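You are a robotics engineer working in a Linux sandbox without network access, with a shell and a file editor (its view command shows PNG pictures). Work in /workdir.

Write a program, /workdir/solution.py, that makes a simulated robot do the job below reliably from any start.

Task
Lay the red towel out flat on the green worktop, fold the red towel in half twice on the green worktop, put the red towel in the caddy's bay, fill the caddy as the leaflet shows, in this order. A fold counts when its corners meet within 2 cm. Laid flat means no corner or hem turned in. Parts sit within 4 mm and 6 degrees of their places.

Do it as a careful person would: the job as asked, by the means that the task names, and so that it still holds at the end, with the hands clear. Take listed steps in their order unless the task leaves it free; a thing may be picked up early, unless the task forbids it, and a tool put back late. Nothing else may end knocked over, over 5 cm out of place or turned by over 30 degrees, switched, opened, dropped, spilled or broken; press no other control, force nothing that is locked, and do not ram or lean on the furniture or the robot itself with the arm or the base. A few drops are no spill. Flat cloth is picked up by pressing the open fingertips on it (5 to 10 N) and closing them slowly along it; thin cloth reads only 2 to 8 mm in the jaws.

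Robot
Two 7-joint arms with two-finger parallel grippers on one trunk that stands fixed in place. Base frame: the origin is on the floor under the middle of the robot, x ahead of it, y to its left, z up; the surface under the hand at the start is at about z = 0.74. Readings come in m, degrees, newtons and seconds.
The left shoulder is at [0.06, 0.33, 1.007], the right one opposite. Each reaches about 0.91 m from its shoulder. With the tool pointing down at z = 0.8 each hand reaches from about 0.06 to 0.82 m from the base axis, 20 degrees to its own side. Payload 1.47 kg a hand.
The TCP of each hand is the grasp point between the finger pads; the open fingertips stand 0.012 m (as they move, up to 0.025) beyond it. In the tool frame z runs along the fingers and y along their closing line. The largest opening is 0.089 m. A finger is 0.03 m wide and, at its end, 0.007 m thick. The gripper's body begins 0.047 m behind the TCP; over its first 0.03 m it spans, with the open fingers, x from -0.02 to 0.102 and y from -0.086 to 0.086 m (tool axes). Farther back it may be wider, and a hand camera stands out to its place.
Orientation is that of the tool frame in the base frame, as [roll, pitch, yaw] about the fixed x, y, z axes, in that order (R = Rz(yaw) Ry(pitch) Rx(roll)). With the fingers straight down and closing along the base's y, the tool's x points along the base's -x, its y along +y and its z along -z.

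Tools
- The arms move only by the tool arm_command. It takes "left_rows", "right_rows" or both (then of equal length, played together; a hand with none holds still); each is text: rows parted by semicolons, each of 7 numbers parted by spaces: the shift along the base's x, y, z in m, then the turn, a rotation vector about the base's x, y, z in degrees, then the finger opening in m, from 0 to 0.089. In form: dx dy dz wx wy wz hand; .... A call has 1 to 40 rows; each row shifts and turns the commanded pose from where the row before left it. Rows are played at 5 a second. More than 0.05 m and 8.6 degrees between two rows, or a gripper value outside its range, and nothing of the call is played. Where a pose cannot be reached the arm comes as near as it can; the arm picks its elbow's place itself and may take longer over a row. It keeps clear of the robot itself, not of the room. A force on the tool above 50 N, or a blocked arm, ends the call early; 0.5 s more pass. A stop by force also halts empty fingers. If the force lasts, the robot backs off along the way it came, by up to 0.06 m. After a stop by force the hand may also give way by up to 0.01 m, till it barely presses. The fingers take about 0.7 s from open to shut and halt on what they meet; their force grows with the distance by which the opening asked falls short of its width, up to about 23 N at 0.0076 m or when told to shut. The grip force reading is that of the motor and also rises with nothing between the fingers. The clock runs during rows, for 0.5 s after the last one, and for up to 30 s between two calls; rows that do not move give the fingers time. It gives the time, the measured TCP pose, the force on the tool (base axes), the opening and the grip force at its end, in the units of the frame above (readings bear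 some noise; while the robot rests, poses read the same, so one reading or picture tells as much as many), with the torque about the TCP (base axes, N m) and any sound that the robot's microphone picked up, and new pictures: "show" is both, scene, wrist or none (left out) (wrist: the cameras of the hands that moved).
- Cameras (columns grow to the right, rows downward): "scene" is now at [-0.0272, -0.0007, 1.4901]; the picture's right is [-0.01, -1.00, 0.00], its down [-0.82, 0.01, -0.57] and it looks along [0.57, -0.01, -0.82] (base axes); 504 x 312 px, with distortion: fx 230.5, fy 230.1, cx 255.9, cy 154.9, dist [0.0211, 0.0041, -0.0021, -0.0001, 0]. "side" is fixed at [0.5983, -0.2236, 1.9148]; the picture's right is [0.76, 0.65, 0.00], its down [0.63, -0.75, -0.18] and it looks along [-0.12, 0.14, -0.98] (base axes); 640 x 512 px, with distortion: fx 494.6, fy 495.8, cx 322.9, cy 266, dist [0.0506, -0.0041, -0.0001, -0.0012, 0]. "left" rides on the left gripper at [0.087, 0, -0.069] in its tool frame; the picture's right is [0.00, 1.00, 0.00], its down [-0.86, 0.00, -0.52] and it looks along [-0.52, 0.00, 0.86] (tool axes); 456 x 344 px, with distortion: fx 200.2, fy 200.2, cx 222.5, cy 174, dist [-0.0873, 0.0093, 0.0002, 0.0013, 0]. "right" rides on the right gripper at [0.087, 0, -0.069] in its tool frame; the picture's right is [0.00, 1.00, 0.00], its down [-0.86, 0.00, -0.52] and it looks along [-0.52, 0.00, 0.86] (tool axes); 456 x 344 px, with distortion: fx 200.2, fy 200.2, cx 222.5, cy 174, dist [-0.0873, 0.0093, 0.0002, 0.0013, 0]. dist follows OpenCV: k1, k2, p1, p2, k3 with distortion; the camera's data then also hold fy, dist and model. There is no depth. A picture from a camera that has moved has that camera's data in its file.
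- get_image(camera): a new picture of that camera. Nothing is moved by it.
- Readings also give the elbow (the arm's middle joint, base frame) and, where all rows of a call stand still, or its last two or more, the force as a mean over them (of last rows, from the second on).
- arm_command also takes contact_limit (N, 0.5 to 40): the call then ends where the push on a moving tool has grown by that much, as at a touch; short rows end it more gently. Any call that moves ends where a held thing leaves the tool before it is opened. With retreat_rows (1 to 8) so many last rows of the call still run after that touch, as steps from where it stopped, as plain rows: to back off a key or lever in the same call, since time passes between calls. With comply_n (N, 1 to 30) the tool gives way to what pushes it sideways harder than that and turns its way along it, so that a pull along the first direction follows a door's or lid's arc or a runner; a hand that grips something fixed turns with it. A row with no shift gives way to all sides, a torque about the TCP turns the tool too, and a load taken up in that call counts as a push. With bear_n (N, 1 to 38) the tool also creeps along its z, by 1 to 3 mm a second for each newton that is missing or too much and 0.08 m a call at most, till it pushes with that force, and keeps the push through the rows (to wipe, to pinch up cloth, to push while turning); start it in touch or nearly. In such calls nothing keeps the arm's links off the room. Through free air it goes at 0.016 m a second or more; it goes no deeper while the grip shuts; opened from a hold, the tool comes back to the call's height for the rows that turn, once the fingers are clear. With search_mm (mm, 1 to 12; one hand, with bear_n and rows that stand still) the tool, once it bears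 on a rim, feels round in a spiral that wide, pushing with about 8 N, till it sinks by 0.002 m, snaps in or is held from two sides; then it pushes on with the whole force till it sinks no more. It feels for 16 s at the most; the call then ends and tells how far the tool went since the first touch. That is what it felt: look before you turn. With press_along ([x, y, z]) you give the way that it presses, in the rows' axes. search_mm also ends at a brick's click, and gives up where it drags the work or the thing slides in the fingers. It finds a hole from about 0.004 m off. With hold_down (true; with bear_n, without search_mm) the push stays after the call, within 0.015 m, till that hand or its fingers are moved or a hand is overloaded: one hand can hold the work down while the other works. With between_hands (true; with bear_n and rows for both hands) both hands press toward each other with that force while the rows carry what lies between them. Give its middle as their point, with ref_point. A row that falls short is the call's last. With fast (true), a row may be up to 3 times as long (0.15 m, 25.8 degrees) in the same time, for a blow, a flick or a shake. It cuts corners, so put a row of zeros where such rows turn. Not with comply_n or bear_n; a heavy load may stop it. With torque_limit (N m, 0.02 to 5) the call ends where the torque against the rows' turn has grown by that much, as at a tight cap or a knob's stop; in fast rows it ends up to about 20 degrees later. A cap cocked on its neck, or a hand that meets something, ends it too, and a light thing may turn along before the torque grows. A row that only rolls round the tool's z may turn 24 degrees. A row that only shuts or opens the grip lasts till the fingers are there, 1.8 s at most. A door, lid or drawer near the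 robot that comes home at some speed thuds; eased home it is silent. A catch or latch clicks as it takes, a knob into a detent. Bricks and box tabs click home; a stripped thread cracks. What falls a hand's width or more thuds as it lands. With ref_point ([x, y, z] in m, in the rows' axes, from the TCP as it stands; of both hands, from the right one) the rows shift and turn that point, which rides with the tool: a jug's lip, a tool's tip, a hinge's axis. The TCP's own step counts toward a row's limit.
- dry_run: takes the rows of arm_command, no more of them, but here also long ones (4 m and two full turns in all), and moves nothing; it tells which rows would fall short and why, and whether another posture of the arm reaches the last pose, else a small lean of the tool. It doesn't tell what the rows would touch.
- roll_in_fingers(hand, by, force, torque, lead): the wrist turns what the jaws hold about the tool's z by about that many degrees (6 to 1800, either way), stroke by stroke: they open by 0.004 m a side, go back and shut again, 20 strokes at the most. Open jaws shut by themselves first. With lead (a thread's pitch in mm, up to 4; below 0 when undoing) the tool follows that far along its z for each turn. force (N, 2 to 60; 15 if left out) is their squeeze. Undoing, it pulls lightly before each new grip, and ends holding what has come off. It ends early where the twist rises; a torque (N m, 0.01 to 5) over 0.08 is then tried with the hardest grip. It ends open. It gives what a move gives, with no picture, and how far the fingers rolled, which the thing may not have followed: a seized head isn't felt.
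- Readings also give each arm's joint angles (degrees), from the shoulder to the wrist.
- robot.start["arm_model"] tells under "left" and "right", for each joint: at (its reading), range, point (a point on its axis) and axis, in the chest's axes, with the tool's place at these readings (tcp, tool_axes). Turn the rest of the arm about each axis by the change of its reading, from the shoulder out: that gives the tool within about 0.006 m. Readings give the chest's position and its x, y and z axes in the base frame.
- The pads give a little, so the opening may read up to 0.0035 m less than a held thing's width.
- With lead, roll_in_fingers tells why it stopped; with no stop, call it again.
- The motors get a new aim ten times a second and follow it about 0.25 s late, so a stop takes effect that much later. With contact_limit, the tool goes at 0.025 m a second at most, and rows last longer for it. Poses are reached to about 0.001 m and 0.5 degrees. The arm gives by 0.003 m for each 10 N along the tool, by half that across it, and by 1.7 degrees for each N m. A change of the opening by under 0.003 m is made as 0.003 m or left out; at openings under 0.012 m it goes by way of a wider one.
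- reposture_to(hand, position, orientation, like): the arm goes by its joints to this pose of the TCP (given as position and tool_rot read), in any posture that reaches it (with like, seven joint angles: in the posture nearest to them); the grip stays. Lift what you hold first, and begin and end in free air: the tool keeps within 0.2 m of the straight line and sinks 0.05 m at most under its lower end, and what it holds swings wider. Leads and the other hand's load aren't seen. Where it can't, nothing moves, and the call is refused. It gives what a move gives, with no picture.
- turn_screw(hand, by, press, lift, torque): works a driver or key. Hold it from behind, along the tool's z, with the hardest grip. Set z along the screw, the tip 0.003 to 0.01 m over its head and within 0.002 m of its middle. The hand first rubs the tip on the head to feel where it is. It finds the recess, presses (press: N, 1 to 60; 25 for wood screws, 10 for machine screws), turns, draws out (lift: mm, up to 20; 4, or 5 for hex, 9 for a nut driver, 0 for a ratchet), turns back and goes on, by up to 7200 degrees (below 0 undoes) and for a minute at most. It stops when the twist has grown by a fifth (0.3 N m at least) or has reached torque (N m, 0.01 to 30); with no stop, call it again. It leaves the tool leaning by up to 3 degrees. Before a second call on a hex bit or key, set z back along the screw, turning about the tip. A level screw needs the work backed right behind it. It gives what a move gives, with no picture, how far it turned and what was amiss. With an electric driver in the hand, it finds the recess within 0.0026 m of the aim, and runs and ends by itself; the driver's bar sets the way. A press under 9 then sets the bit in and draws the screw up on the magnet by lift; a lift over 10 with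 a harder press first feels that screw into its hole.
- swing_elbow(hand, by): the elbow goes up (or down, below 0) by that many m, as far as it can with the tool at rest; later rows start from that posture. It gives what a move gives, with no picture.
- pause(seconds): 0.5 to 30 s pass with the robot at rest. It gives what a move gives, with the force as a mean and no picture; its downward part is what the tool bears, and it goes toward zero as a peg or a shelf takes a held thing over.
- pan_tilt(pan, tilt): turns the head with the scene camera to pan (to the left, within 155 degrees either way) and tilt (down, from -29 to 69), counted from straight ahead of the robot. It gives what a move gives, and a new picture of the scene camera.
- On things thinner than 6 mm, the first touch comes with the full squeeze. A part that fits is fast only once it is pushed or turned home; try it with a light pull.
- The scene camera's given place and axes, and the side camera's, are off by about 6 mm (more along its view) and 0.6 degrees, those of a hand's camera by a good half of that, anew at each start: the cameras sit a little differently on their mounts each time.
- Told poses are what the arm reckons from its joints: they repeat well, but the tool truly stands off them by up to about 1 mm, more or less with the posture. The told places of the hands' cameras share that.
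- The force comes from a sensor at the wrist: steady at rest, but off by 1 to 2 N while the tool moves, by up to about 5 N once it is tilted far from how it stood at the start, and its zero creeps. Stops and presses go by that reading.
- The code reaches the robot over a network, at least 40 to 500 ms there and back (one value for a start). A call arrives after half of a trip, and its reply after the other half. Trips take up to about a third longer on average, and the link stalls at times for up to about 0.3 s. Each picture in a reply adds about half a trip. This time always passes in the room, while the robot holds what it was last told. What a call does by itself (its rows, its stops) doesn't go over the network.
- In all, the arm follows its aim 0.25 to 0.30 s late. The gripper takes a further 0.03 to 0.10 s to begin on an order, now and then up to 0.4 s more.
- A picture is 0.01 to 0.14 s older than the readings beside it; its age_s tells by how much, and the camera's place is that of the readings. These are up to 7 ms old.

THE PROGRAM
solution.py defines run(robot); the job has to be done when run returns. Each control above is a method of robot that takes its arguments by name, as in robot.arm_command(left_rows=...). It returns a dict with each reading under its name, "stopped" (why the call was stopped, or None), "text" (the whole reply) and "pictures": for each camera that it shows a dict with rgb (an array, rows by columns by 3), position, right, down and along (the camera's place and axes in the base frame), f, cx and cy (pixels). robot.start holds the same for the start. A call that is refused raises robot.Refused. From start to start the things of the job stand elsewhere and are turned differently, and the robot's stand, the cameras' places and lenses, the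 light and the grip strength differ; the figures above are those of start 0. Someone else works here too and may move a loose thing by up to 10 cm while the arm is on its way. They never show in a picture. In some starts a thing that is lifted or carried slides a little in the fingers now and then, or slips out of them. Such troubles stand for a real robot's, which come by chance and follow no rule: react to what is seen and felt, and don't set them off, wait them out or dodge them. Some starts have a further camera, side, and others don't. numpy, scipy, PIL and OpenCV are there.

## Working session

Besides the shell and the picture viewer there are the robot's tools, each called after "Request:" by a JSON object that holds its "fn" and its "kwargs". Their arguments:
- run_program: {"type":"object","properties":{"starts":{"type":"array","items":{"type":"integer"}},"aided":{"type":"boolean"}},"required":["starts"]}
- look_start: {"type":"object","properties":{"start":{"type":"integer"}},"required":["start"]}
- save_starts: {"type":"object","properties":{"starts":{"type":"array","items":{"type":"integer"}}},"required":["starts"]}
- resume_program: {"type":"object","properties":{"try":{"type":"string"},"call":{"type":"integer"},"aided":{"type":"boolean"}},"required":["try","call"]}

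Start 0 reads:
time_s: 0.0
left_position: [0.456, 0.0794, 1.0301]
left_tool_rot: [-180.0, 0.0, 180.0]
left_force: [0.0, 0.0, 0.0]
left_moment: [0.0, 0.0, 0.0]
left_grip_width: 0.0889
left_finger_force: 0.0
left_joint angles: [28.9, -2.0, 3.4, 108.8, 0.1, 73.2, -147.7]
left_elbow: [0.0949, 0.3071, 1.3021]
right_position: [0.4455, -0.327, 1.0021]
right_tool_rot: [180.0, 0.0, -179.9]
right_force: [0.0, 0.0, 0.0]
right_moment: [0.0, 0.0, 0.0]
right_grip_width: 0.0889
right_finger_force: 0.0
right_joint angles: [69.9, -36.3, -56.2, 127.1, -30.3, 77.1, -153.0]
right_elbow: [0.0499, -0.4859, 1.26]
chest position: [0.0001, -0.0, 1.007]
chest axes: [[1.0, 0.0004, 0.0], [-0.0004, 1.0, 0.0], [0.0, 0.0, 1.0]]
head pan, tilt: [-0.6, 55.6]
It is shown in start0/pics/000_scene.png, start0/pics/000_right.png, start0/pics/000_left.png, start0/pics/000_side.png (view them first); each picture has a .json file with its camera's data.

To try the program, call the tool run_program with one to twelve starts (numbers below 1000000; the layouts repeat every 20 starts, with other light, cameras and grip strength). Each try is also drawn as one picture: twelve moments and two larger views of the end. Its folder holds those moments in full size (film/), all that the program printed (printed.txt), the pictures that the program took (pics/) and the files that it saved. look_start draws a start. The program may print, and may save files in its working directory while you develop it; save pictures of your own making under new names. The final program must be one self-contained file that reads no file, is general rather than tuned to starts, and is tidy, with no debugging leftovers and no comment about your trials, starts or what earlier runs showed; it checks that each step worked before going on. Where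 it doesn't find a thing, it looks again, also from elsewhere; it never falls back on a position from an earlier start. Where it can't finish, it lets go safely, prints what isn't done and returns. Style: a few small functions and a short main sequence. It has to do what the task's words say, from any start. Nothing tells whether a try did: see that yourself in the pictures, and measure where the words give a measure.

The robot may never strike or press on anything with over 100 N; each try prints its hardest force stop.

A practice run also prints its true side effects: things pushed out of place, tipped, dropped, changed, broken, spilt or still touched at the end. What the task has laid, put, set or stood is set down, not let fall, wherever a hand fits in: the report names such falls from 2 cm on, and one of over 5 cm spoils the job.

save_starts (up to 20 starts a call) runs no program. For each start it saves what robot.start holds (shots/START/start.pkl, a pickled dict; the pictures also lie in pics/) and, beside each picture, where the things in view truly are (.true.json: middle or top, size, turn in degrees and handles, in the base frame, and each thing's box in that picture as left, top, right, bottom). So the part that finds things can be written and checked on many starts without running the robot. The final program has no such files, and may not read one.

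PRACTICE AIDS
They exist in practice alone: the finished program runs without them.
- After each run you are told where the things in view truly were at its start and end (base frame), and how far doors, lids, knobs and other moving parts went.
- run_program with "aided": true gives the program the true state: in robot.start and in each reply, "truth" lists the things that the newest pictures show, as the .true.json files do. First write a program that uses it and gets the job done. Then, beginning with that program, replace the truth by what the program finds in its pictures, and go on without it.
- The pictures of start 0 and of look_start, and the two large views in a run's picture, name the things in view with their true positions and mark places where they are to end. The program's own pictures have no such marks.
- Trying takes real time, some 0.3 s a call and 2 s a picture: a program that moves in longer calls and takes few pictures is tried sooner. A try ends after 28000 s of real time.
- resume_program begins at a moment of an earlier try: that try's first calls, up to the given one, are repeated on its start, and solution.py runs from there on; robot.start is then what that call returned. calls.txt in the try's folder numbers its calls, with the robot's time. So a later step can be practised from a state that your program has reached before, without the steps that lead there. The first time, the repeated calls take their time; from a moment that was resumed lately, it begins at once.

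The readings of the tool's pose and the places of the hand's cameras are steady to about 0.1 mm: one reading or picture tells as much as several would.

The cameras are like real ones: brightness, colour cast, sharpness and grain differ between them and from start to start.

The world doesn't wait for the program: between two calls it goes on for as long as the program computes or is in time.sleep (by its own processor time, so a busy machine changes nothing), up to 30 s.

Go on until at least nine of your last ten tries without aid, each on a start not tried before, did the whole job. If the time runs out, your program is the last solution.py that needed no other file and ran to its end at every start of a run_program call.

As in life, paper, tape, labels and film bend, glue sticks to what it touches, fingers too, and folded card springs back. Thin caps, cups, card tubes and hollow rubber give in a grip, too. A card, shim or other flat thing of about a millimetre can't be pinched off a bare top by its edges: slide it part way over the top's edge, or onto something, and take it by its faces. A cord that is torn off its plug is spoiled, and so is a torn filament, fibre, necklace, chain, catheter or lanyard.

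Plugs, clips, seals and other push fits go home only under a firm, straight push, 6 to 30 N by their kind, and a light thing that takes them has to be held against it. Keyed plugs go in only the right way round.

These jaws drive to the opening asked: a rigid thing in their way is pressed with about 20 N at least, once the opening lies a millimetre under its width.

```bash
cd /workdir; ls -laR . | head -50; cat start0/pics/*.json; nproc; free -g; python3 -c "import cv2, scipy, numpy; print(cv2.__version__, scipy.__version__, numpy.__version__)"
```

```text
.:
total 16
drwxr-xr-x  4 agent agent 4096 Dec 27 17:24 .
drwxr-xr-x 22 root  root  4096 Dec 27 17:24 ..
drwxr-xr-x  2 agent agent 4096 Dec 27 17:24 pics
drwxr-xr-x  3 agent agent 4096 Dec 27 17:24 start0

./pics:
total 8
drwxr-xr-x 2 agent agent 4096 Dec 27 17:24 .
drwxr-xr-x 4 agent agent 4096 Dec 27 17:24 ..

./start0:
total 12
drwxr-xr-x 3 agent agent 4096 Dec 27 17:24 .
drwxr-xr-x 4 agent agent 4096 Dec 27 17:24 ..
drwxr-xr-x 2 agent agent 4096 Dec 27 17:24 pics

./start0/pics:
total 1096
drwxr-xr-x 2 agent agent   4096 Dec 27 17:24 .
drwxr-xr-x 3 agent agent   4096 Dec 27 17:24 ..
-rw-r--r-- 1 agent agent    270 Jan  1  1970 000_left.json
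-rw-r--r-- 1 agent agent 230686 Jan  1  1970 000_left.png
-rw-r--r-- 1 agent agent    275 Jan  1  1970 000_right.json
-rw-r--r-- 1 agent agent 218176 Jan  1  1970 000_right.png
-rw-r--r-- 1 agent agent    277 Jan  1  1970 000_scene.json
-rw-r--r-- 1 agent agent 202179 Jan  1  1970 000_scene.png
-rw-r--r-- 1 agent agent    277 Jan  1  1970 000_side.json
-rw-r--r-- 1 agent agent 436797 Jan  1  1970 000_side.png
{"position": [0.3692, 0.0795, 1.0998], "right": [-0.0004, 1.0, 0.0008], "down": [0.8549, -0.0, 0.5189], "along": [0.5189, 0.0009, -0.8549], "f": 200.2, "cx": 222.5, "cy": 174.0, "fy": 200.2, "dist": [-0.0873, 0.0093, 0.0002, 0.0013, 0], "model": "radial", "age_s": 0.03}{"position": [0.3584, -0.3272, 1.0726], "right": [-0.0005, 1.0, 0.0012], "down": [0.8552, -0.0002, 0.5183], "along": [0.5183, 0.0013, -0.8552], "f": 200.2, "cx": 222.5, "cy": 174.0, "fy": 200.2, "dist": [-0.0873, 0.0093, 0.0002, 0.0013, 0], "model": "radial", "age_s": 0.035}{"position": [-0.0272, -0.0007, 1.4901], "right": [-0.0093, -1.0, 0.0], "down": [-0.8249, 0.0076, -0.5653], "along": [0.5653, -0.0052, -0.8249], "f": 230.5, "cx": 255.9, "cy": 154.9, "fy": 230.1, "dist": [0.0211, 0.0041, -0.0021, -0.0001, 0], "model": "radial", "age_s": 0.029}{"position": [0.5983, -0.2236, 1.9148], "right": [0.7641, 0.6451, 0.0], "down": [0.6343, -0.7514, -0.1819], "along": [-0.1173, 0.139, -0.9833], "f": 494.6, "cx": 322.9, "cy": 266.0, "fy": 495.8, "dist": [0.0506, -0.0041, -0.0001, -0.0012, 0], "model": "radial", "age_s": 0.073}2
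               total        used        free      shared  buff/cache   available
Mem:               3           0           3           0           0           3
Swap:              0           0           0
4.12.0 1.16.1 2.3.5
```

View /workdir/start0/pics/000_scene.png

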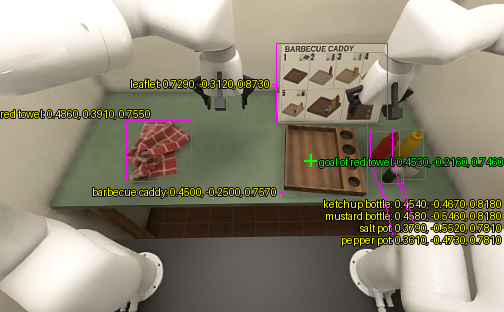

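View /workdir/start0/pics/000_side.png

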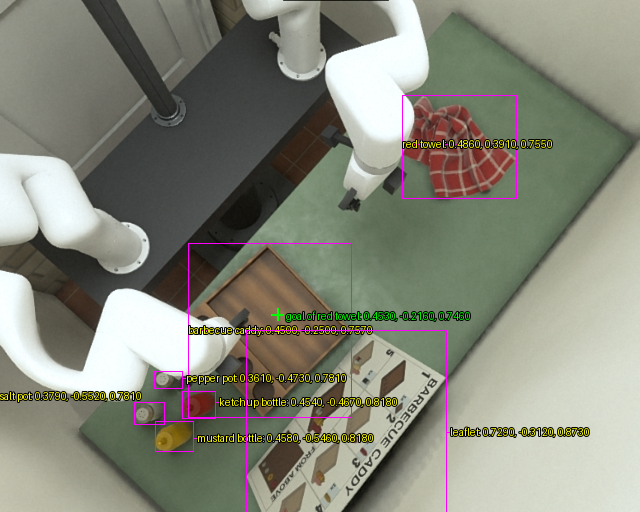

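View /workdir/start0/pics/000_left.png

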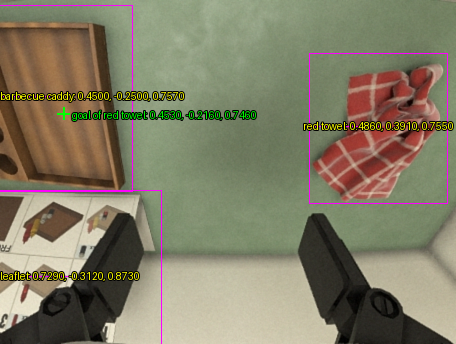

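View /workdir/start0/pics/000_right.png

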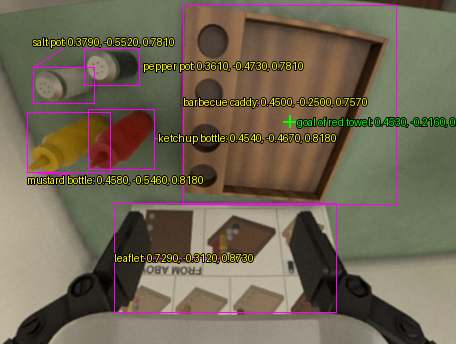

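Request:
{"fn": "save_starts", "kwargs": {"starts": [0,1,2,3,4,5,6,7,8,9,10,11,12,13,14,15,16,17,18,19]}}

```text
shots/0: start.pkl, pics/000_scene.true.json, pics/000_right.true.json, pics/000_left.true.json, pics/000_side.true.json
shots/1: start.pkl, pics/000_scene.true.json, pics/000_right.true.json, pics/000_left.true.json, pics/000_side.true.json
shots/2: start.pkl, pics/000_scene.true.json, pics/000_right.true.json, pics/000_left.true.json, pics/000_side.true.json
shots/3: start.pkl, pics/000_scene.true.json, pics/000_right.true.json, pics/000_left.true.json, pics/000_side.true.json
shots/4: start.pkl, pics/000_scene.true.json, pics/000_right.true.json, pics/000_left.true.json, pics/000_side.true.json
shots/5: start.pkl, pics/000_scene.true.json, pics/000_right.true.json, pics/000_left.true.json, pics/000_side.true.json
shots/6: start.pkl, pics/000_scene.true.json, pics/000_right.true.json, pics/000_left.true.json, pics/000_side.true.json
shots/7: start.pkl, pics/000_scene.true.json, pics/000_right.true.json, pics/000_left.true.json, pics/000_side.true.json
shots/8: start.pkl, pics/000_scene.true.json, pics/000_right.true.json, pics/000_left.true.json, pics/000_side.true.json
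shots/9: start.pkl, pics/000_scene.true.json, pics/000_right.true.json, pics/000_left.true.json, pics/000_side.true.json
shots/10: start.pkl, pics/000_scene.true.json, pics/000_right.true.json, pics/000_left.true.json, pics/000_side.true.json
shots/11: start.pkl, pics/000_scene.true.json, pics/000_right.true.json, pics/000_left.true.json, pics/000_side.true.json
shots/12: start.pkl, pics/000_scene.true.json, pics/000_right.true.json, pics/000_left.true.json, pics/000_side.true.json
shots/13: start.pkl, pics/000_scene.true.json, pics/000_right.true.json, pics/000_left.true.json, pics/000_side.true.json
shots/14: start.pkl, pics/000_scene.true.json, pics/000_right.true.json, pics/000_left.true.json, pics/000_side.true.json
shots/15: start.pkl, pics/000_scene.true.json, pics/000_right.true.json, pics/000_left.true.json, pics/000_side.true.json
shots/16: start.pkl, pics/000_scene.true.json, pics/000_right.true.json, pics/000_left.true.json, pics/000_side.true.json
shots/17: start.pkl, pics/000_scene.true.json, pics/000_right.true.json, pics/000_left.true.json, pics/000_side.true.json
shots/18: start.pkl, pics/000_scene.true.json, pics/000_right.true.json, pics/000_left.true.json, pics/000_side.true.json
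shots/19: start.pkl, pics/000_scene.true.json, pics/000_right.true.json, pics/000_left.true.json, pics/000_side.true.json
```

```bash
cd /workdir; ls shots/0 shots/0/pics; cat shots/0/pics/000_scene.true.json; echo; python3 -c "
import pickle
d=pickle.load(open('shots/0/start.pkl','rb'))
for k,v in d.items():
    if k=='pictures':
        for c,p in v.items(): print(c,{a:(b if a!='rgb' else b.shape) for a,b in p.items()})
    else: print(k,repr(v))
"; pip list 2>/dev/null; which gcc g++ cc
```

```text
shots/0:
pics
start.pkl

shots/0/pics:
000_left.json
000_left.png
000_left.true.json
000_right.json
000_right.png
000_right.true.json
000_scene.json
000_scene.png
000_scene.true.json
000_side.json
000_side.png
000_side.true.json
{"time_s": 0.0, "things": [{"name": "red towel", "centre": [0.486, 0.391, 0.755], "corners": [[0.395, 0.29, 0.742], [0.565, 0.264, 0.753], [0.647, 0.469, 0.741], [0.364, 0.44, 0.749]], "top_z": 0.796, "own_corners": [[0.424, 0.437, 0.741], [0.395, 0.29, 0.742], [0.565, 0.272, 0.741], [0.647, 0.469, 0.741]], "lies_open": 0.37, "box": [126, 120, 191, 181]}, {"name": "green worktop", "top": [0.56, 0.0, 0.74], "size": [1.37, 0.56], "yaw": 90.0}, {"name": "caddy's bay", "top": [0.453, -0.216, 0.746], "size": [0.192, 0.27], "yaw": -96.0}, {"name": "barbecue caddy", "centre": [0.45, -0.25, 0.757], "size": [0.274, 0.284, 0.034], "yaw": -96.0, "tilt": 0, "foot_top_z": [0.74, 0.774], "box": [283, 123, 367, 197]}, {"name": "ketchup bottle", "centre": [0.454, -0.467, 0.818], "size": [0.047, 0.047, 0.156], "yaw": -83.0, "tilt": 0, "foot_top_z": [0.74, 0.896], "box": [370, 131, 399, 163]}, {"name": "mustard bottle", "centre": [0.458, -0.546, 0.818], "size": [0.047, 0.047, 0.156], "yaw": -80.0, "tilt": 0, "foot_top_z": [0.74, 0.896], "box": [392, 129, 423, 161]},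 {"name": "salt pot", "centre": [0.379, -0.552, 0.781], "size": [0.038, 0.038, 0.083], "yaw": 153.0, "tilt": 0, "foot_top_z": [0.74, 0.823], "box": [401, 159, 425, 179]}, {"name": "pepper pot", "centre": [0.361, -0.473, 0.781], "size": [0.038, 0.038, 0.083], "yaw": -17.0, "tilt": 0, "foot_top_z": [0.74, 0.823], "box": [381, 164, 403, 183]}, {"name": "leaflet", "centre": [0.729, -0.312, 0.873], "size": [0.42, 0.193, 0.265], "yaw": -90.0, "tilt": 0, "foot_top_z": [0.74, 1.005], "box": [276, 43, 387, 123]}]}
stopped None
text 'time_s: 0.0\nleft_position: [0.456, 0.0794, 1.0301]\nleft_tool_rot: [-180.0, 0.0, 180.0]\nleft_force: [0.0, 0.0, 0.0]\nleft_moment: [0.0, 0.0, 0.0]\nleft_grip_width: 0.0889\nleft_finger_force: 0.0\nleft_joint angles: [28.9, -2.0, 3.4, 108.8, 0.1, 73.2, -147.7]\nleft_elbow: [0.0949, 0.3071, 1.3021]\nright_position: [0.4455, -0.327, 1.0021]\nright_tool_rot: [180.0, 0.0, -179.9]\nright_force: [0.0, 0.0, 0.0]\nright_moment: [0.0, 0.0, 0.0]\nright_grip_width: 0.0889\nright_finger_force: 0.0\nright_joint angles: [69.9, -36.3, -56.2, 127.1, -30.3, 77.1, -153.0]\nright_elbow: [0.0499, -0.4859, 1.26]\nchest position: [0.0001, -0.0, 1.007]\nchest axes: [[1.0, 0.0004, 0.0], [-0.0004, 1.0, 0.0], [0.0, 0.0, 1.0]]\nhead pan, tilt: [-0.6, 55.6]'
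time_s 0.0
left_position [0.456, 0.0794, 1.0301]
left_tool_rot [-180.0, 0.0, 180.0]
left_force [0.0, 0.0, 0.0]
left_moment [0.0, 0.0, 0.0]
left_grip_width 0.0889
left_finger_force 0.0
left_joint angles [28.9, -2.0, 3.4, 108.8, 0.1, 73.2, -147.7]
left_elbow [0.0949, 0.3071, 1.3021]
right_position [0.4455, -0.327, 1.0021]
right_tool_rot [180.0, 0.0, -179.9]
right_force [0.0, 0.0, 0.0]
right_moment [0.0, 0.0, 0.0]
right_grip_width 0.0889
right_finger_force 0.0
right_joint angles [69.9, -36.3, -56.2, 127.1, -30.3, 77.1, -153.0]
right_elbow [0.0499, -0.4859, 1.26]
chest position [0.0001, -0.0, 1.007]
chest axes [[1.0, 0.0004, 0.0], [-0.0004, 1.0, 0.0], [0.0, 0.0, 1.0]]
head pan, tilt [-0.6, 55.6]
scene {'position': array([-2.7200e-02, -7.0000e-04,  1.4901e+00]), 'right': array([-0.0093, -1.    ,  0.    ]), 'down': array([-0.8249,  0.0076, -0.5653]), 'along': array([ 0.5653, -0.0052, -0.8249]), 'f': 230.5, 'cx': 255.9, 'cy': 154.9, 'fy': 230.1, 'dist': array([ 0.0211,  0.0041, -0.0021, -0.0001,  0.    ]), 'model': 'radial', 'age_s': 0.029, 'rgb': (312, 504, 3)}
right {'position': array([ 0.3584, -0.3272,  1.0726]), 'right': array([-5.0e-04,  1.0e+00,  1.2e-03]), 'down': array([ 8.552e-01, -2.000e-04,  5.183e-01]), 'along': array([ 0.5183,  0.0013, -0.8552]), 'f': 200.2, 'cx': 222.5, 'cy': 174.0, 'fy': 200.2, 'dist': array([-0.0873,  0.0093,  0.0002,  0.0013,  0.    ]), 'model': 'radial', 'age_s': 0.035, 'rgb': (344, 456, 3)}
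left {'position': array([0.3692, 0.0795, 1.0998]), 'right': array([-4.e-04,  1.e+00,  8.e-04]), 'down': array([ 0.8549, -0.    ,  0.5189]), 'along': array([ 0.5189,  0.0009, -0.8549]), 'f': 200.2, 'cx': 222.5, 'cy': 174.0, 'fy': 200.2, 'dist': array([-0.0873,  0.0093,  0.0002,  0.0013,  0.    ]), 'model': 'radial', 'age_s': 0.03, 'rgb': (344, 456, 3)}
side {'position': array([ 0.5983, -0.2236,  1.9148]), 'right': array([0.7641, 0.6451, 0.    ]), 'down': array([ 0.6343, -0.7514, -0.1819]), 'along': array([-0.1173,  0.139 , -0.9833]), 'f': 494.6, 'cx': 322.9, 'cy': 266.0, 'fy': 495.8, 'dist': array([ 0.0506, -0.0041, -0.0001, -0.0012,  0.    ]), 'model': 'radial', 'age_s': 0.073, 'rgb': (512, 640, 3)}
arm_model {'left': {'at': [28.89, -1.98, 3.4, 108.78, 0.13, 73.15, -147.73], 'range': [[-175.0, 175.0], [-116.0, 118.0], [-175.0, 175.0], [-3.0, 181.0], [-175.0, 175.0], [-95.0, 178.0], [-175.0, 175.0]], 'point': [[0.06, 0.33, 0.0], [0.06, 0.33, 0.0], [0.0511, 0.3349, 0.2928], [0.0955, 0.3069, 0.2946], [0.3916, 0.1198, 0.2699], [0.3916, 0.1198, 0.2699], [0.456, 0.0792, 0.1729]], 'axis': [[0.0, 0.0, -1.0], [0.4831, 0.8756, 0.0], [0.0303, -0.0167, -0.9994], [0.5341, 0.8454, 0.0021], [-0.8097, 0.5108, 0.289], [0.5335, 0.8458, -0.0002], [-0.0007, 0.0006, 1.0]], 'slides': [False, False, False, False, False, False, False], 'tcp': [0.4561, 0.0791, 0.0231], 'tool_axes': [[-1.0, -0.0004, -0.0007], [-0.0004, 1.0, -0.0006], [0.0007, -0.0006, -1.0]]}, 'right': {'at': [69.88, -36.31, -56.16, 127.14, -30.32, 77.09, -152.96], 'range': [[-175.0, 175.0], [-116.0, 118.0], [-175.0, 175.0], [-3.0, 181.0], [-175.0, 175.0], [-95.0, 178.0], [-175.0, 175.0]], 'point': [[0.06, -0.33, 0.0], [0.06, -0.33, 0.0], [0.0003, -0.4929, 0.2361], [0.0494, -0.4858, 0.2534], [0.3777, -0.3618, 0.242], [0.3777, -0.3618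, 0.242], [0.4454, -0.3272, 0.145]], 'axis': [[0.0, 0.0, 1.0], [-0.939, 0.3439, 0.0], [-0.2036, -0.556, 0.8059], [-0.2927, 0.8201, 0.4918], [0.8677, 0.4438, -0.2237], [-0.4554, 0.8903, -0.0002], [-0.0002, -0.0003, -1.0]], 'slides': [False, False, False, False, False, False, False], 'tcp': [0.4453, -0.3272, -0.0048], 'tool_axes': [[-1.0, -0.0009, 0.0002], [-0.0009, 1.0, -0.0003], [-0.0002, -0.0003, -1.0]]}}which: no gcc in (/usr/local/sbin:/usr/local/bin:/usr/sbin:/usr/bin:/sbin:/bin)
which: no g++ in (/usr/local/sbin:/usr/local/bin:/usr/sbin:/usr/bin:/sbin:/bin)
which: no cc in (/usr/local/sbin:/usr/local/bin:/usr/sbin:/usr/bin:/sbin:/bin)
```

```bash
cd /workdir; mkdir -p dev view; python3 -c "
import pickle, numpy as np, cv2
ims=[]
for s in range(20):
    d=pickle.load(open(f'shots/{s}/start.pkl','rb'))
    im=d['pictures']['scene']['rgb'].copy()
    print(s,im.shape,list(d['pictures']))
    im=cv2.resize(im,(504,312))
    cv2.putText(im,str(s),(5,25),0,0.8,(0,0,255),2)
    ims.append(im)
for k in range(2):
    sub=ims[k*10:k*10+10]+[ims[0]*0]*2
    g=np.vstack([np.hstack(sub[i*3:i*3+3]) for i in range(4)])
    cv2.imwrite(f'view/scenes{k}.png',g[...,::-1])
"
```

```text
0 (312, 504, 3) ['scene', 'right', 'left', 'side']
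1 (312, 504, 3) ['scene', 'right', 'left', 'side']
2 (312, 504, 3) ['scene', 'right', 'left', 'side']
3 (312, 504, 3) ['scene', 'right', 'left', 'side']
4 (312, 504, 3) ['scene', 'right', 'left', 'side']
5 (312, 504, 3) ['scene', 'right', 'left', 'side']
6 (312, 504, 3) ['scene', 'right', 'left', 'side']
7 (312, 504, 3) ['scene', 'right', 'left', 'side']
8 (312, 504, 3) ['scene', 'right', 'left', 'side']
9 (312, 504, 3) ['scene', 'right', 'left', 'side']
10 (312, 504, 3) ['scene', 'right', 'left', 'side']
11 (312, 504, 3) ['scene', 'right', 'left', 'side']
12 (312, 504, 3) ['scene', 'right', 'left', 'side']
13 (312, 504, 3) ['scene', 'right', 'left', 'side']
14 (312, 504, 3) ['scene', 'right', 'left', 'side']
15 (312, 504, 3) ['scene', 'right', 'left', 'side']
16 (312, 504, 3) ['scene', 'right', 'left', 'side']
17 (312, 504, 3) ['scene', 'right', 'left', 'side']
18 (312, 504, 3) ['scene', 'right', 'left', 'side']
19 (312, 504, 3) ['scene', 'right', 'left', 'side']
```

View /workdir/view/scenes0.png

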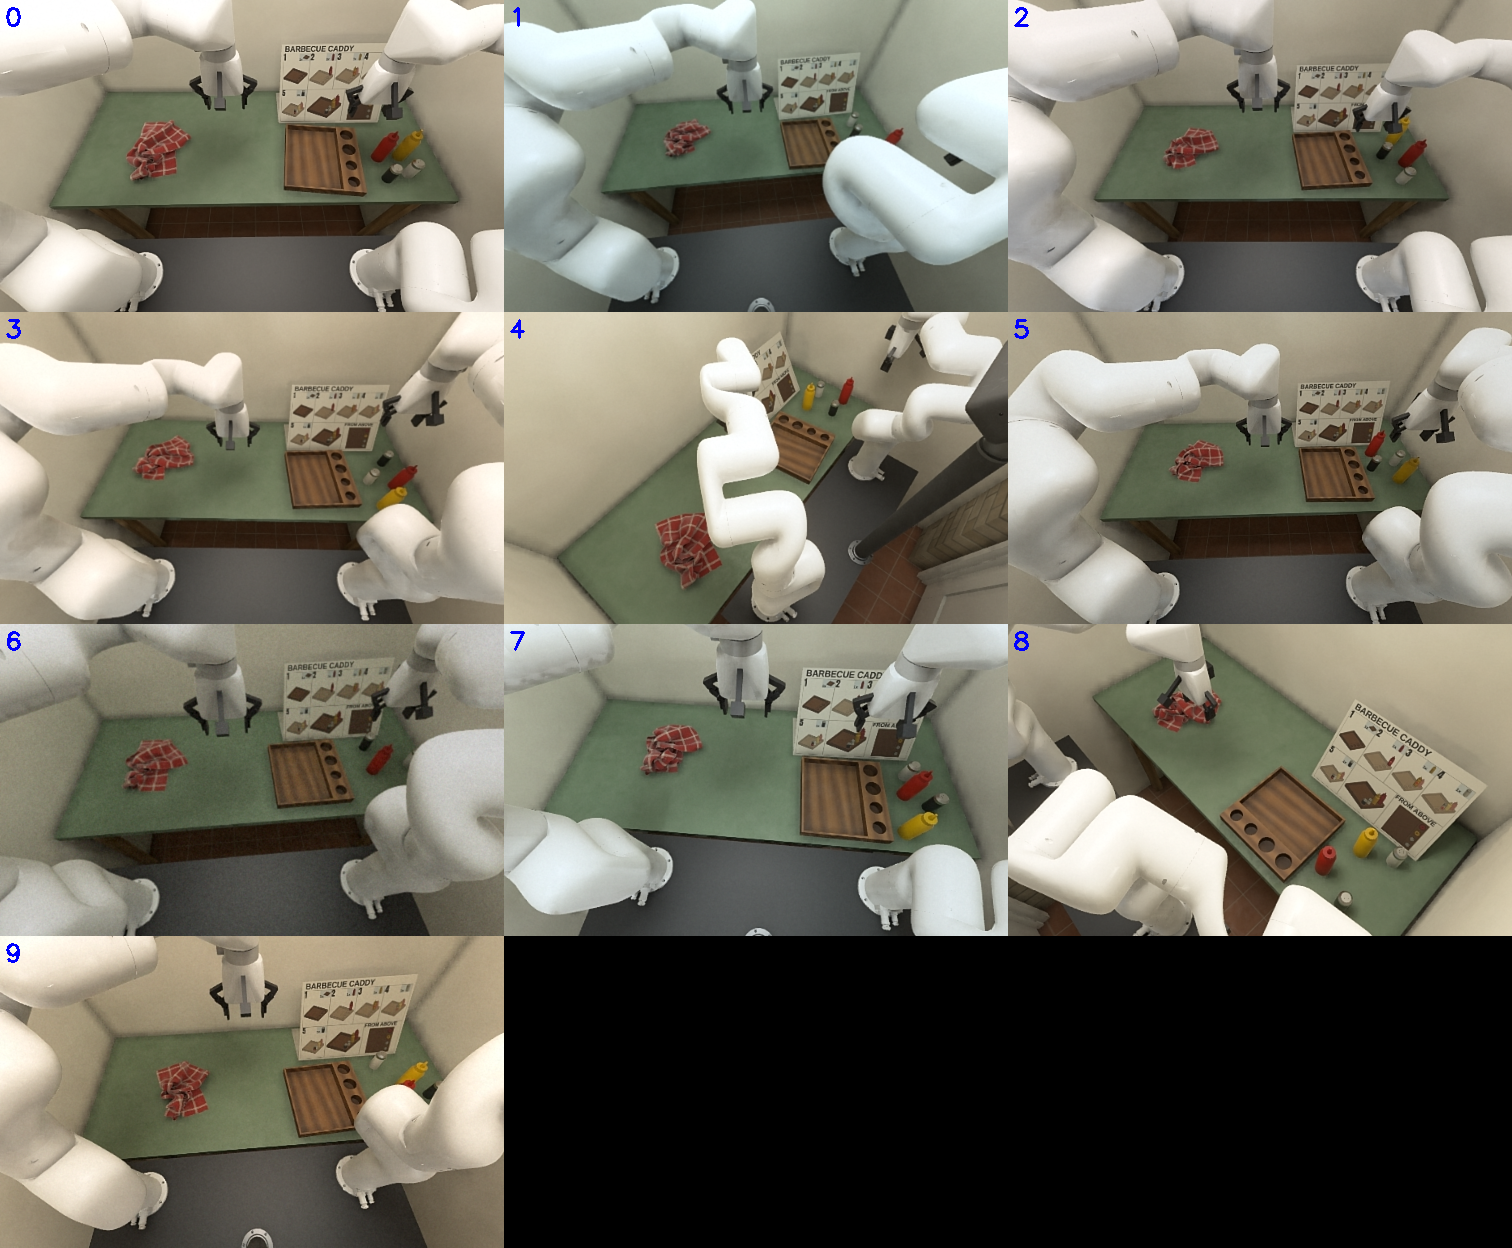

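View /workdir/view/scenes1.png

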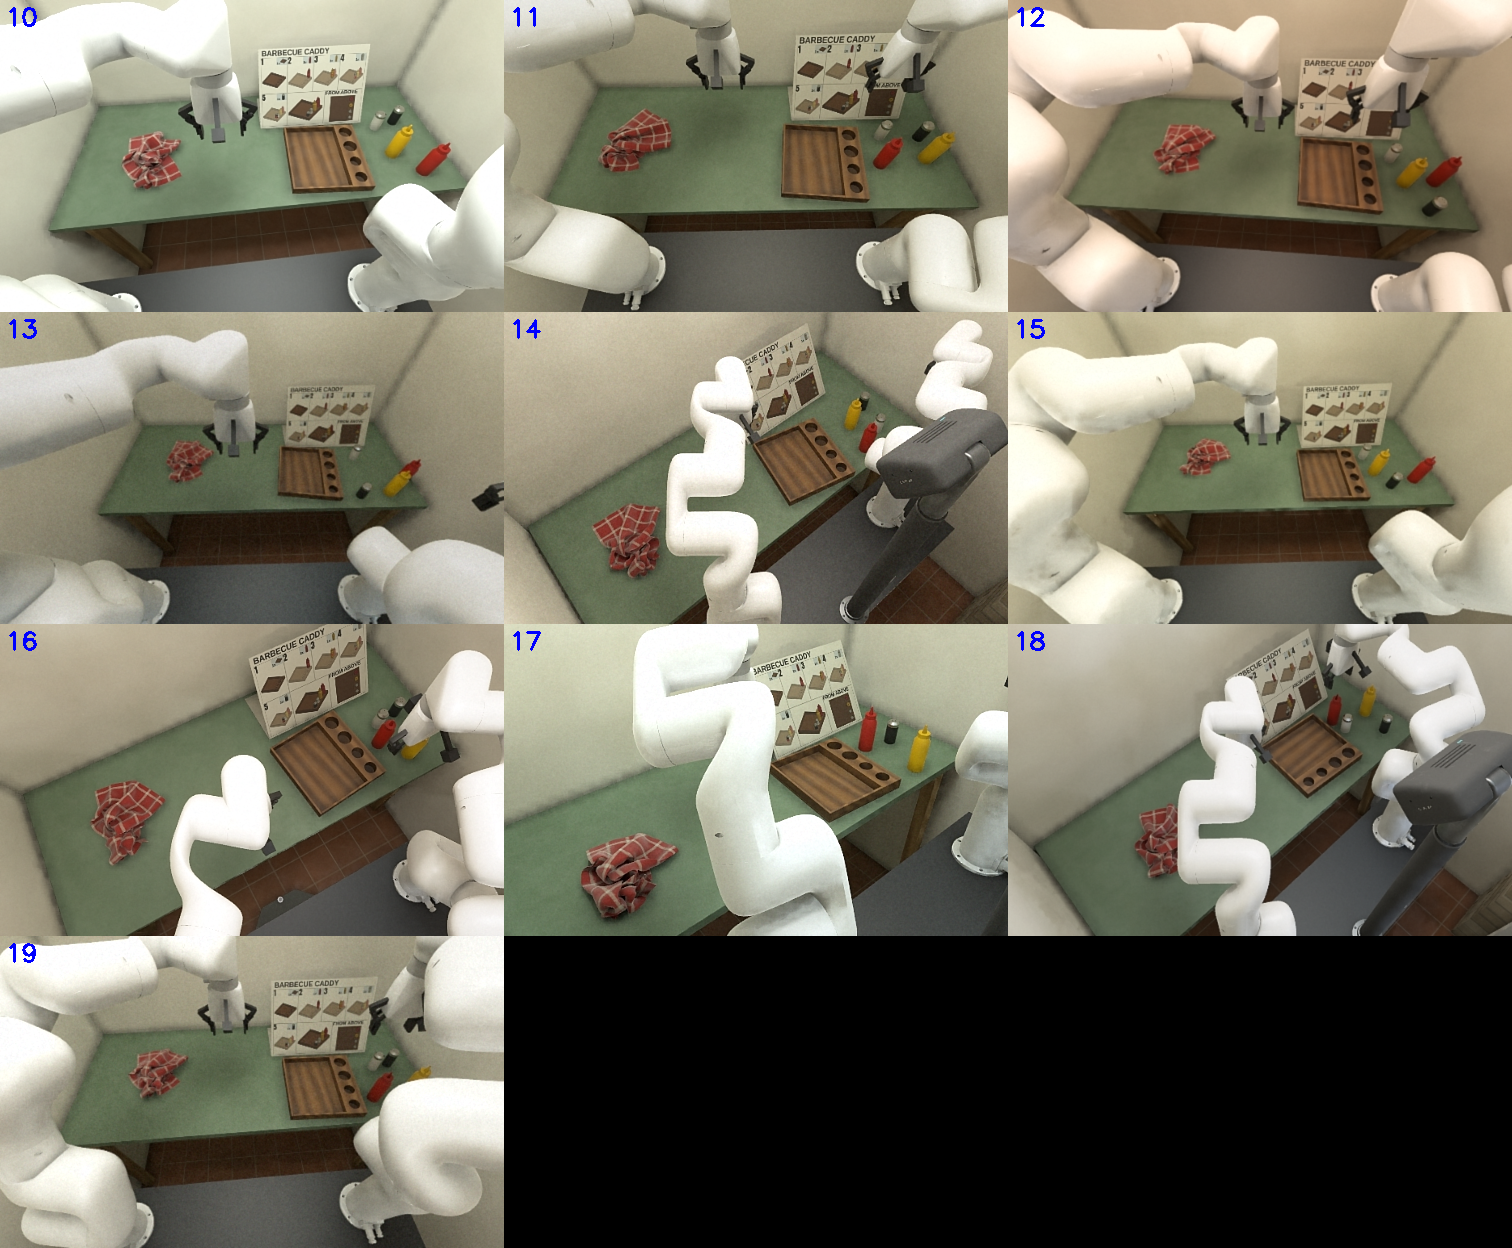

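```bash
cd /workdir; python3 -c "
import json,pickle
for s in range(20):
    T={}
    for c in ['scene','side','left','right']:
        for t in json.load(open(f'shots/{s}/pics/000_{c}.true.json'))['things']: T.setdefault(t['name'],t)
    d=pickle.load(open(f'shots/{s}/start.pkl','rb'))
    print('==',s,d['left_position'],d['right_position'],d['chest position'],d['head pan, tilt'])
    for n,t in T.items():
        if n=='red towel': print('  towel',t['centre'],t['top_z'],t['lies_open'])
        elif n in('green worktop','caddy\'s bay','barbecue caddy','leaflet'): print('  ',n,t.get('centre',t.get('top')),t['size'],t['yaw'])
        elif n in ('ketchup bottle','salt pot'): print('  ',n,t['centre'],t['size'])
        elif n in ('mustard bottle','pepper pot'): pass
        else: print('   OTHER',t)
" | head -170
```

```text
== 0 [0.456, 0.0794, 1.0301] [0.4455, -0.327, 1.0021] [0.0001, -0.0, 1.007] [-0.6, 55.6]
  towel [0.486, 0.391, 0.755] 0.796 0.37
   green worktop [0.56, 0.0, 0.74] [1.37, 0.56] 90.0
   caddy's bay [0.453, -0.216, 0.746] [0.192, 0.27] -96.0
   barbecue caddy [0.45, -0.25, 0.757] [0.274, 0.284, 0.034] -96.0
   ketchup bottle [0.454, -0.467, 0.818] [0.047, 0.047, 0.156]
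   salt pot [0.379, -0.552, 0.781] [0.038, 0.038, 0.083]
   leaflet [0.729, -0.312, 0.873] [0.42, 0.193, 0.265] -90.0
== 1 [0.4624, -0.0103, 1.0704] [0.1983, -0.5893, 1.0682] [0.0, 0.0001, 1.007] [-5.9, 54.7]
  towel [0.628, 0.329, 0.759] 0.799 0.29
   green worktop [0.66, -0.05, 0.74] [1.37, 0.56] 90.0
   caddy's bay [0.537, -0.288, 0.746] [0.192, 0.27] -91.0
   barbecue caddy [0.537, -0.322, 0.757] [0.274, 0.284, 0.034] -91.0
   ketchup bottle [0.461, -0.665, 0.818] [0.047, 0.047, 0.156]
   salt pot [0.645, -0.568, 0.781] [0.038, 0.038, 0.083]
== 2 [0.4622, 0.0267, 1.0829] [0.4718, -0.3483, 0.985] [-0.0001, 0.0, 1.0071] [0.5, 52.6]
  towel [0.57, 0.378, 0.758] 0.798 0.32
   green worktop [0.61, 0.0, 0.74] [1.37, 0.56] 90.0
   caddy's bay [0.507, -0.226, 0.746] [0.192, 0.27] -87.0
   barbecue caddy [0.509, -0.26, 0.757] [0.274, 0.284, 0.034] -87.0
   ketchup bottle [0.487, -0.582, 0.818] [0.047, 0.047, 0.156]
   salt pot [0.402, -0.536, 0.781] [0.038, 0.038, 0.083]
   leaflet [0.773, -0.336, 0.873] [0.42, 0.193, 0.265] -90.0
== 3 [0.4557, 0.0809, 0.9875] [0.473, -0.4425, 1.0737] [0.0, 0.0002, 1.007] [0.3, 53.6]
  towel [0.557, 0.456, 0.757] 0.794 0.34
   green worktop [0.56, 0.0, 0.74] [1.37, 0.56] 90.0
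   caddy's bay [0.465, -0.241, 0.746] [0.192, 0.27] -87.0
   barbecue caddy [0.466, -0.275, 0.757] [0.274, 0.284, 0.034] -87.0
   ketchup bottle [0.433, -0.594, 0.818] [0.047, 0.047, 0.156]
   salt pot [0.457, -0.489, 0.781] [0.038, 0.038, 0.083]
   leaflet [0.729, -0.355, 0.873] [0.42, 0.193, 0.265] -89.0Traceback (most recent call last):
  File "<string>", line 8, in <module>
    print('==',s,d['left_position'],d['right_position'],d['chest position'],d['head pan, tilt'])
                                                                            ~^^^^^^^^^^^^^^^^^^
KeyError: 'head pan, tilt'
```

```bash
cd /workdir; python3 -c "
import json,pickle,numpy as np
np.set_printoptions(precision=2,suppress=True)
for s in range(20):
    T={}
    for c in ['scene','side','left','right']:
        for t in json.load(open(f'shots/{s}/pics/000_{c}.true.json'))['things']: T.setdefault(t['name'],t)
    d=pickle.load(open(f'shots/{s}/start.pkl','rb'))
    print('==',s,d['left_position'],d['right_position'],d['left_tool_rot'],d['right_tool_rot'],d.get('head pan, tilt'),d['pictures']['scene']['position'],d['pictures']['scene']['f'],d['pictures']['left']['f'],d['pictures']['left']['rgb'].shape)
    o=[]
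    for n,t in T.items():
        if n=='red towel': o.append(f'towel {t[\"centre\"][:2]}')
        elif n in('green worktop','barbecue caddy','leaflet'): o.append(f'{n[:7]} {t.get(\"centre\",t.get(\"top\"))} {t[\"yaw\"]}')
        elif n in ('ketchup bottle','salt pot','mustard bottle','pepper pot'): o.append(f'{n[:4]} {t[\"centre\"][:2]}')
        elif n=='caddy\'s bay': pass
        else: print('   OTHER',t)
    print('  ',' | '.join(o))
    print('  ',d['left_joint angles'],d['right_joint angles'])
"
```

```text
== 0 [0.456, 0.0794, 1.0301] [0.4455, -0.327, 1.0021] [-180.0, 0.0, 180.0] [180.0, 0.0, -179.9] [-0.6, 55.6] [-0.03 -0.    1.49] 230.5 200.2 (344, 456, 3)
   towel [0.486, 0.391] | green w [0.56, 0.0, 0.74] 90.0 | barbecu [0.45, -0.25, 0.757] -96.0 | ketc [0.454, -0.467] | must [0.458, -0.546] | salt [0.379, -0.552] | pepp [0.361, -0.473] | leaflet [0.729, -0.312, 0.873] -90.0
   [28.9, -2.0, 3.4, 108.8, 0.1, 73.2, -147.7] [69.9, -36.3, -56.2, 127.1, -30.3, 77.1, -153.0]
== 1 [0.4624, -0.0103, 1.0704] [0.1983, -0.5893, 1.0682] [180.0, 0.0, 180.0] [180.0, 0.1, -179.9] [-5.9, 54.7] [-0.03 -0.01  1.49] 188.3 200.2 (344, 456, 3)
   towel [0.628, 0.329] | green w [0.66, -0.05, 0.74] 90.0 | barbecu [0.537, -0.322, 0.757] -91.0 | ketc [0.461, -0.665] | must [0.409, -0.532] | salt [0.645, -0.568] | pepp [0.558, -0.551]
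   [25.6, 10.1, 16.5, 88.0, -2.8, 82.3, -137.8] [-89.7, -39.2, 19.2, 132.1, 12.1, 85.6, 104.4]
== 2 [0.4622, 0.0267, 1.0829] [0.4718, -0.3483, 0.985] [180.0, 0.1, -179.9] [-180.0, 0.0, -179.9] [0.5, 52.6] [-0.02  0.    1.49] 203.4 200.2 (344, 456, 3)
   towel [0.57, 0.378] | green w [0.61, 0.0, 0.74] 90.0 | barbecu [0.509, -0.26, 0.757] -87.0 | ketc [0.487, -0.582] | must [0.615, -0.574] | salt [0.402, -0.536] | pepp [0.527, -0.498] | leaflet [0.773, -0.336, 0.873] -90.0
   [26.5, 5.1, 11.2, 91.9, -1.0, 83.0, -142.2] [76.1, -35.3, -65.4, 124.3, -33.1, 74.8, -155.1]
== 3 [0.4557, 0.0809, 0.9875] [0.473, -0.4425, 1.0737] [180.0, 0.0, -180.0] [180.0, -0.1, 180.0] [0.3, 53.6] [-0.03  0.    1.49] 199.2 200.2 (344, 456, 3)
   towel [0.557, 0.456] | green w [0.56, 0.0, 0.74] 90.0 | barbecu [0.466, -0.275, 0.757] -87.0 | ketc [0.433, -0.594] | must [0.336, -0.513] | salt [0.457, -0.489] | pepp [0.558, -0.584] | leaflet [0.729, -0.355, 0.873] -89.0
   [28.4, -1.1, 3.8, 114.8, 0.0, 66.3, -147.9] [-63.1, -13.9, 42.1, 109.9, 9.4, 80.7, 156.6]
== 4 [0.463, -0.001, 1.0599] [0.1954, -0.5905, 1.0615] [180.0, 0.1, -179.9] [-180.0, 0.0, 180.0] None [0.04 0.42 1.77] 276.8 200.2 (344, 456, 3)
   towel [0.388, 0.388] | green w [0.46, 0.0, 0.74] 90.0 | barbecu [0.357, -0.233, 0.757] -82.0 | ketc [0.325, -0.621] | must [0.445, -0.474] | salt [0.445, -0.58] | pepp [0.325, -0.516] | leaflet [0.634, -0.34, 0.873] -90.0
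   [26.6, 8.6, 14.2, 91.5, -2.2, 80.1, -139.0] [-60.8, -36.4, -1.3, 133.6, -0.8, 82.9, 118.2]
== 5 [0.4624, -0.0146, 1.0235] [0.4333, -0.4719, 1.0499] [-180.0, 0.0, -180.0] [180.0, -0.1, -179.9] [-2.2, 52.1] [-0.02 -0.    1.49] 202.2 200.2 (344, 456, 3)
   towel [0.605, 0.319] | green w [0.61, -0.05, 0.74] 90.0 | barbecu [0.511, -0.327, 0.757] -91.0 | ketc [0.63, -0.543] | must [0.473, -0.615] | salt [0.565, -0.631] | pepp [0.539, -0.517] | leaflet [0.784, -0.39, 0.873] -90.0
   [28.8, 10.3, 13.0, 95.3, -2.4, 74.7, -137.7] [-64.8, -20.2, 37.3, 119.0, 12.3, 77.7, 148.1]
== 6 [0.3901, 0.0326, 1.0851] [0.4635, -0.4429, 1.0241] [179.9, 0.0, -180.0] [-180.0, 0.0, 180.0] [-4.3, 56.5] [-0.03 -0.01  1.49] 224.0 200.2 (344, 456, 3)
   towel [0.546, 0.381] | green w [0.56, -0.05, 0.74] 90.0 | barbecu [0.463, -0.246, 0.757] -89.0 | ketc [0.455, -0.509] | must [0.392, -0.653] | salt [0.474, -0.661] | pepp [0.573, -0.514] | leaflet [0.734, -0.39, 0.873] -90.0
   [42.8, -6.6, -0.7, 104.8, -0.2, 81.8, -137.9] [-76.9, -20.8, 53.2, 119.2, 17.1, 74.3, 149.7]
== 7 [0.3853, 0.0711, 1.0826] [0.3894, -0.2503, 1.0485] [180.0, 0.0, 180.0] [180.0, 0.1, -180.0] [4.7, 59.6] [-0.03  0.01  1.49] 238.3 200.2 (344, 456, 3)
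   towel [0.484, 0.405] | green w [0.46, 0.05, 0.74] 90.0 | barbecu [0.339, -0.243, 0.757] -91.0 | ketc [0.371, -0.457] | must [0.236, -0.434] | salt [0.444, -0.472] | pepp [0.329, -0.525] | leaflet [0.608, -0.285, 0.873] -89.0
   [33.6, -12.2, 4.3, 110.8, 0.9, 81.3, -142.2] [74.1, -42.3, -43.2, 127.9, -27.6, 86.2, -138.7]
== 8 [0.4625, -0.0155, 1.0406] [0.2279, -0.6938, 0.9965] [-180.0, 0.0, -179.9] [-180.0, 0.0, 180.0] None [ 0.11 -0.66  1.76] 352.0 200.2 (344, 456, 3)
   towel [0.552, 0.279] | green w [0.61, -0.1, 0.74] 90.0 | barbecu [0.491, -0.335, 0.757] -180.0 | ketc [0.471, -0.525] | must [0.595, -0.568] | salt [0.638, -0.655] | pepp [0.428, -0.629]
   [30.8, 10.3, 11.0, 92.4, -2.0, 77.4, -137.9] [-82.7, -14.9, 15.9, 126.9, 4.4, 67.5, 111.0]
== 9 [0.4628, -0.0138, 1.0749] [0.1863, -0.7099, 1.0609] [-180.0, 0.0, 180.0] [180.0, 0.0, -180.0] [-4.5, 59.4] [-0.03 -0.01  1.49] 218.3 200.2 (344, 456, 3)
   towel [0.417, 0.257] | green w [0.46, -0.1, 0.74] 90.0 | barbecu [0.347, -0.299, 0.757] -87.0 | ketc [0.308, -0.537] | must [0.375, -0.609] | salt [0.482, -0.538] | pepp [0.326, -0.692]
   [31.2, 10.5, 10.5, 86.5, -2.0, 83.2, -138.1] [-68.6, -15.3, -2.6, 117.4, -0.7, 78.0, 109.1]
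== 10 [0.3908, 0.0267, 1.0525] [0.2251, -0.6951, 1.0249] [180.0, 0.0, -179.9] [-180.0, 0.0, -180.0] [-5.7, 52.7] [-0.02 -0.01  1.49] 246.6 200.2 (344, 456, 3)
   towel [0.553, 0.316] | green w [0.61, -0.1, 0.74] 90.0 | barbecu [0.498, -0.325, 0.757] -94.0 | ketc [0.406, -0.661] | must [0.494, -0.584] | salt [0.634, -0.575] | pepp [0.655, -0.66]
   [32.2, -6.1, 9.7, 109.5, 1.0, 76.5, -138.3] [-64.1, -15.0, -1.5, 123.0, -0.4, 72.0, 114.7]
== 11 [0.4936, 0.0926, 1.0242] [0.4815, -0.3588, 1.0136] [179.9, 0.0, 179.9] [180.0, 0.0, 180.0] [-0.8, 58.2] [-0.03 -0.    1.49] 242.7 200.2 (344, 456, 3)
   towel [0.485, 0.474] | green w [0.51, 0.0, 0.74] 90.0 | barbecu [0.398, -0.218, 0.757] -95.0 | ketc [0.387, -0.423] | must [0.404, -0.585] | salt [0.503, -0.452] | pepp [0.494, -0.591] | leaflet [0.684, -0.34, 0.873] -90.0
   [13.4, 3.3, 15.8, 103.8, -1.0, 73.1, -150.7] [72.9, -29.9, -64.0, 119.1, -27.4, 76.7, -160.9]
== 12 [0.4599, 0.0532, 0.998] [0.4047, -0.2249, 1.0875] [-180.0, 0.0, -179.9] [-180.0, 0.0, -180.0] [4.1, 54.2] [-0.03  0.01  1.49] 237.1 200.2 (344, 456, 3)
   towel [0.523, 0.395] | green w [0.56, 0.05, 0.74] 90.0 | barbecu [0.454, -0.214, 0.757] -93.0 | ketc [0.444, -0.554] | must [0.433, -0.45] | salt [0.536, -0.424] | pepp [0.327, -0.501] | leaflet [0.73, -0.274, 0.873] -90.0
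   [26.8, 2.2, 8.0, 109.3, -0.3, 68.6, -145.0] [78.2, -35.7, -43.6, 118.2, -23.8, 89.4, -139.3]
== 13 [0.3894, 0.0405, 1.0919] [0.2061, -0.5851, 1.0759] [179.9, 0.0, 180.0] [-179.9, 0.1, 179.9] [-1.4, 50.1] [-0.02 -0.    1.5 ] 198.9 200.2 (344, 456, 3)
   towel [0.636, 0.329] | green w [0.66, -0.05, 0.74] 90.0 | barbecu [0.564, -0.264, 0.757] -97.0 | ketc [0.502, -0.673] | must [0.444, -0.602] | salt [0.656, -0.513] | pepp [0.431, -0.472]
   [40.2, -7.6, 1.1, 104.7, 0.1, 82.9, -138.8] [-58.9, -36.2, -0.9, 131.1, -0.5, 84.9, 120.5]
== 14 [0.4629, 0.0011, 1.0451] [0.1849, -0.5956, 1.0244] [180.0, 0.0, -179.9] [179.9, 0.0, -179.9] None [-0.16  0.44  2.03] 417.7 200.2 (344, 456, 3)
   towel [0.505, 0.402] | green w [0.51, -0.05, 0.74] 90.0 | barbecu [0.397, -0.254, 0.757] -102.0 | ketc [0.288, -0.48] | must [0.402, -0.519] | salt [0.321, -0.585] | pepp [0.436, -0.624]
   [31.1, 8.1, 8.9, 94.4, -1.3, 77.6, -139.8] [-74.8, -37.2, 7.6, 139.8, 4.7, 77.3, 110.1]
== 15 [0.463, 0.0031, 1.0489] [0.2437, -0.686, 1.0042] [180.0, 0.0, -180.0] [180.0, 0.0, -180.0] [-1.2, 50.7] [-0.02 -0.    1.5 ] 196.4 200.2 (344, 456, 3)
   towel [0.66, 0.312] | green w [0.66, -0.1, 0.74] 90.0 | barbecu [0.541, -0.305, 0.757] -91.0 | ketc [0.502, -0.676] | must [0.548, -0.515] | salt [0.647, -0.497] | pepp [0.47, -0.562]
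   [26.4, 8.0, 13.8, 94.1, -2.0, 78.1, -139.5] [-61.8, -14.6, -0.8, 125.9, -0.2, 68.6, 117.5]
== 16 [0.3876, 0.0589, 1.0531] [0.3715, -0.3882, 1.0736] [179.9, 0.1, 179.9] [180.0, 0.0, -180.0] None [0.18 0.15 1.87] 357.0 200.2 (344, 456, 3)
   towel [0.639, 0.382] | green w [0.61, -0.05, 0.74] 90.0 | barbecu [0.517, -0.307, 0.757] -85.0 | ketc [0.494, -0.508] | must [0.412, -0.576] | salt [0.559, -0.549] | pepp [0.569, -0.629]
   [33.2, -10.5, 5.9, 114.0, 0.9, 76.5, -141.3] [-58.4, -40.0, 32.9, 127.3, 20.5, 88.1, 147.2]
== 17 [0.5669, 0.0197, 0.9923] [0.2033, -0.5864, 1.081] [-180.0, -0.2, -179.9] [-180.0, 0.0, -180.0] None [-0.15  0.51  1.49] 417.7 200.2 (344, 456, 3)
   towel [0.529, 0.376] | green w [0.61, -0.05, 0.74] 90.0 | barbecu [0.5, -0.28, 0.757] -94.0 | ketc [0.553, -0.493] | must [0.378, -0.523] | salt [0.608, -0.574] | pepp [0.529, -0.592]
   [10.2, 26.7, 28.3, 80.4, -12.5, 76.3, -140.9] [-60.5, -36.0, -0.2, 130.1, -0.1, 85.9, 119.3]
== 18 [0.4621, -0.0278, 1.0531] [0.4784, -0.4583, 1.0783] [179.9, 0.0, -179.9] [-180.0, 0.0, -180.0] None [-0.12  0.44  2.03] 417.7 200.2 (344, 456, 3)
   towel [0.547, 0.271] | green w [0.56, -0.1, 0.74] 90.0 | barbecu [0.474, -0.365, 0.757] 177.0 | ketc [0.533, -0.56] | must [0.473, -0.696] | salt [0.468, -0.564] | pepp [0.36, -0.676] | leaflet [0.734, -0.44, 0.873] -90.0
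   [31.6, 12.1, 11.6, 88.0, -2.5, 80.1, -136.5] [-61.3, -10.8, 39.8, 107.4, 7.0, 81.0, 157.0]
== 19 [0.5555, 0.0223, 1.0091] [0.4363, -0.4163, 1.0815] [179.9, 0.1, 180.0] [-180.0, 0.0, -179.9] [-4.6, 54.5] [-0.03 -0.01  1.49] 232.4 200.2 (344, 456, 3)
   towel [0.614, 0.35] | green w [0.61, -0.05, 0.74] 90.0 | barbecu [0.494, -0.313, 0.757] -92.0 | ketc [0.427, -0.506] | must [0.44, -0.644] | salt [0.579, -0.561] | pepp [0.591, -0.628] | leaflet [0.771, -0.353, 0.873] -92.0
   [11.7, 23.3, 26.1, 81.8, -10.4, 77.2, -141.7] [-68.9, -27.1, 43.6, 115.6, 18.4, 85.0, 149.6]
```

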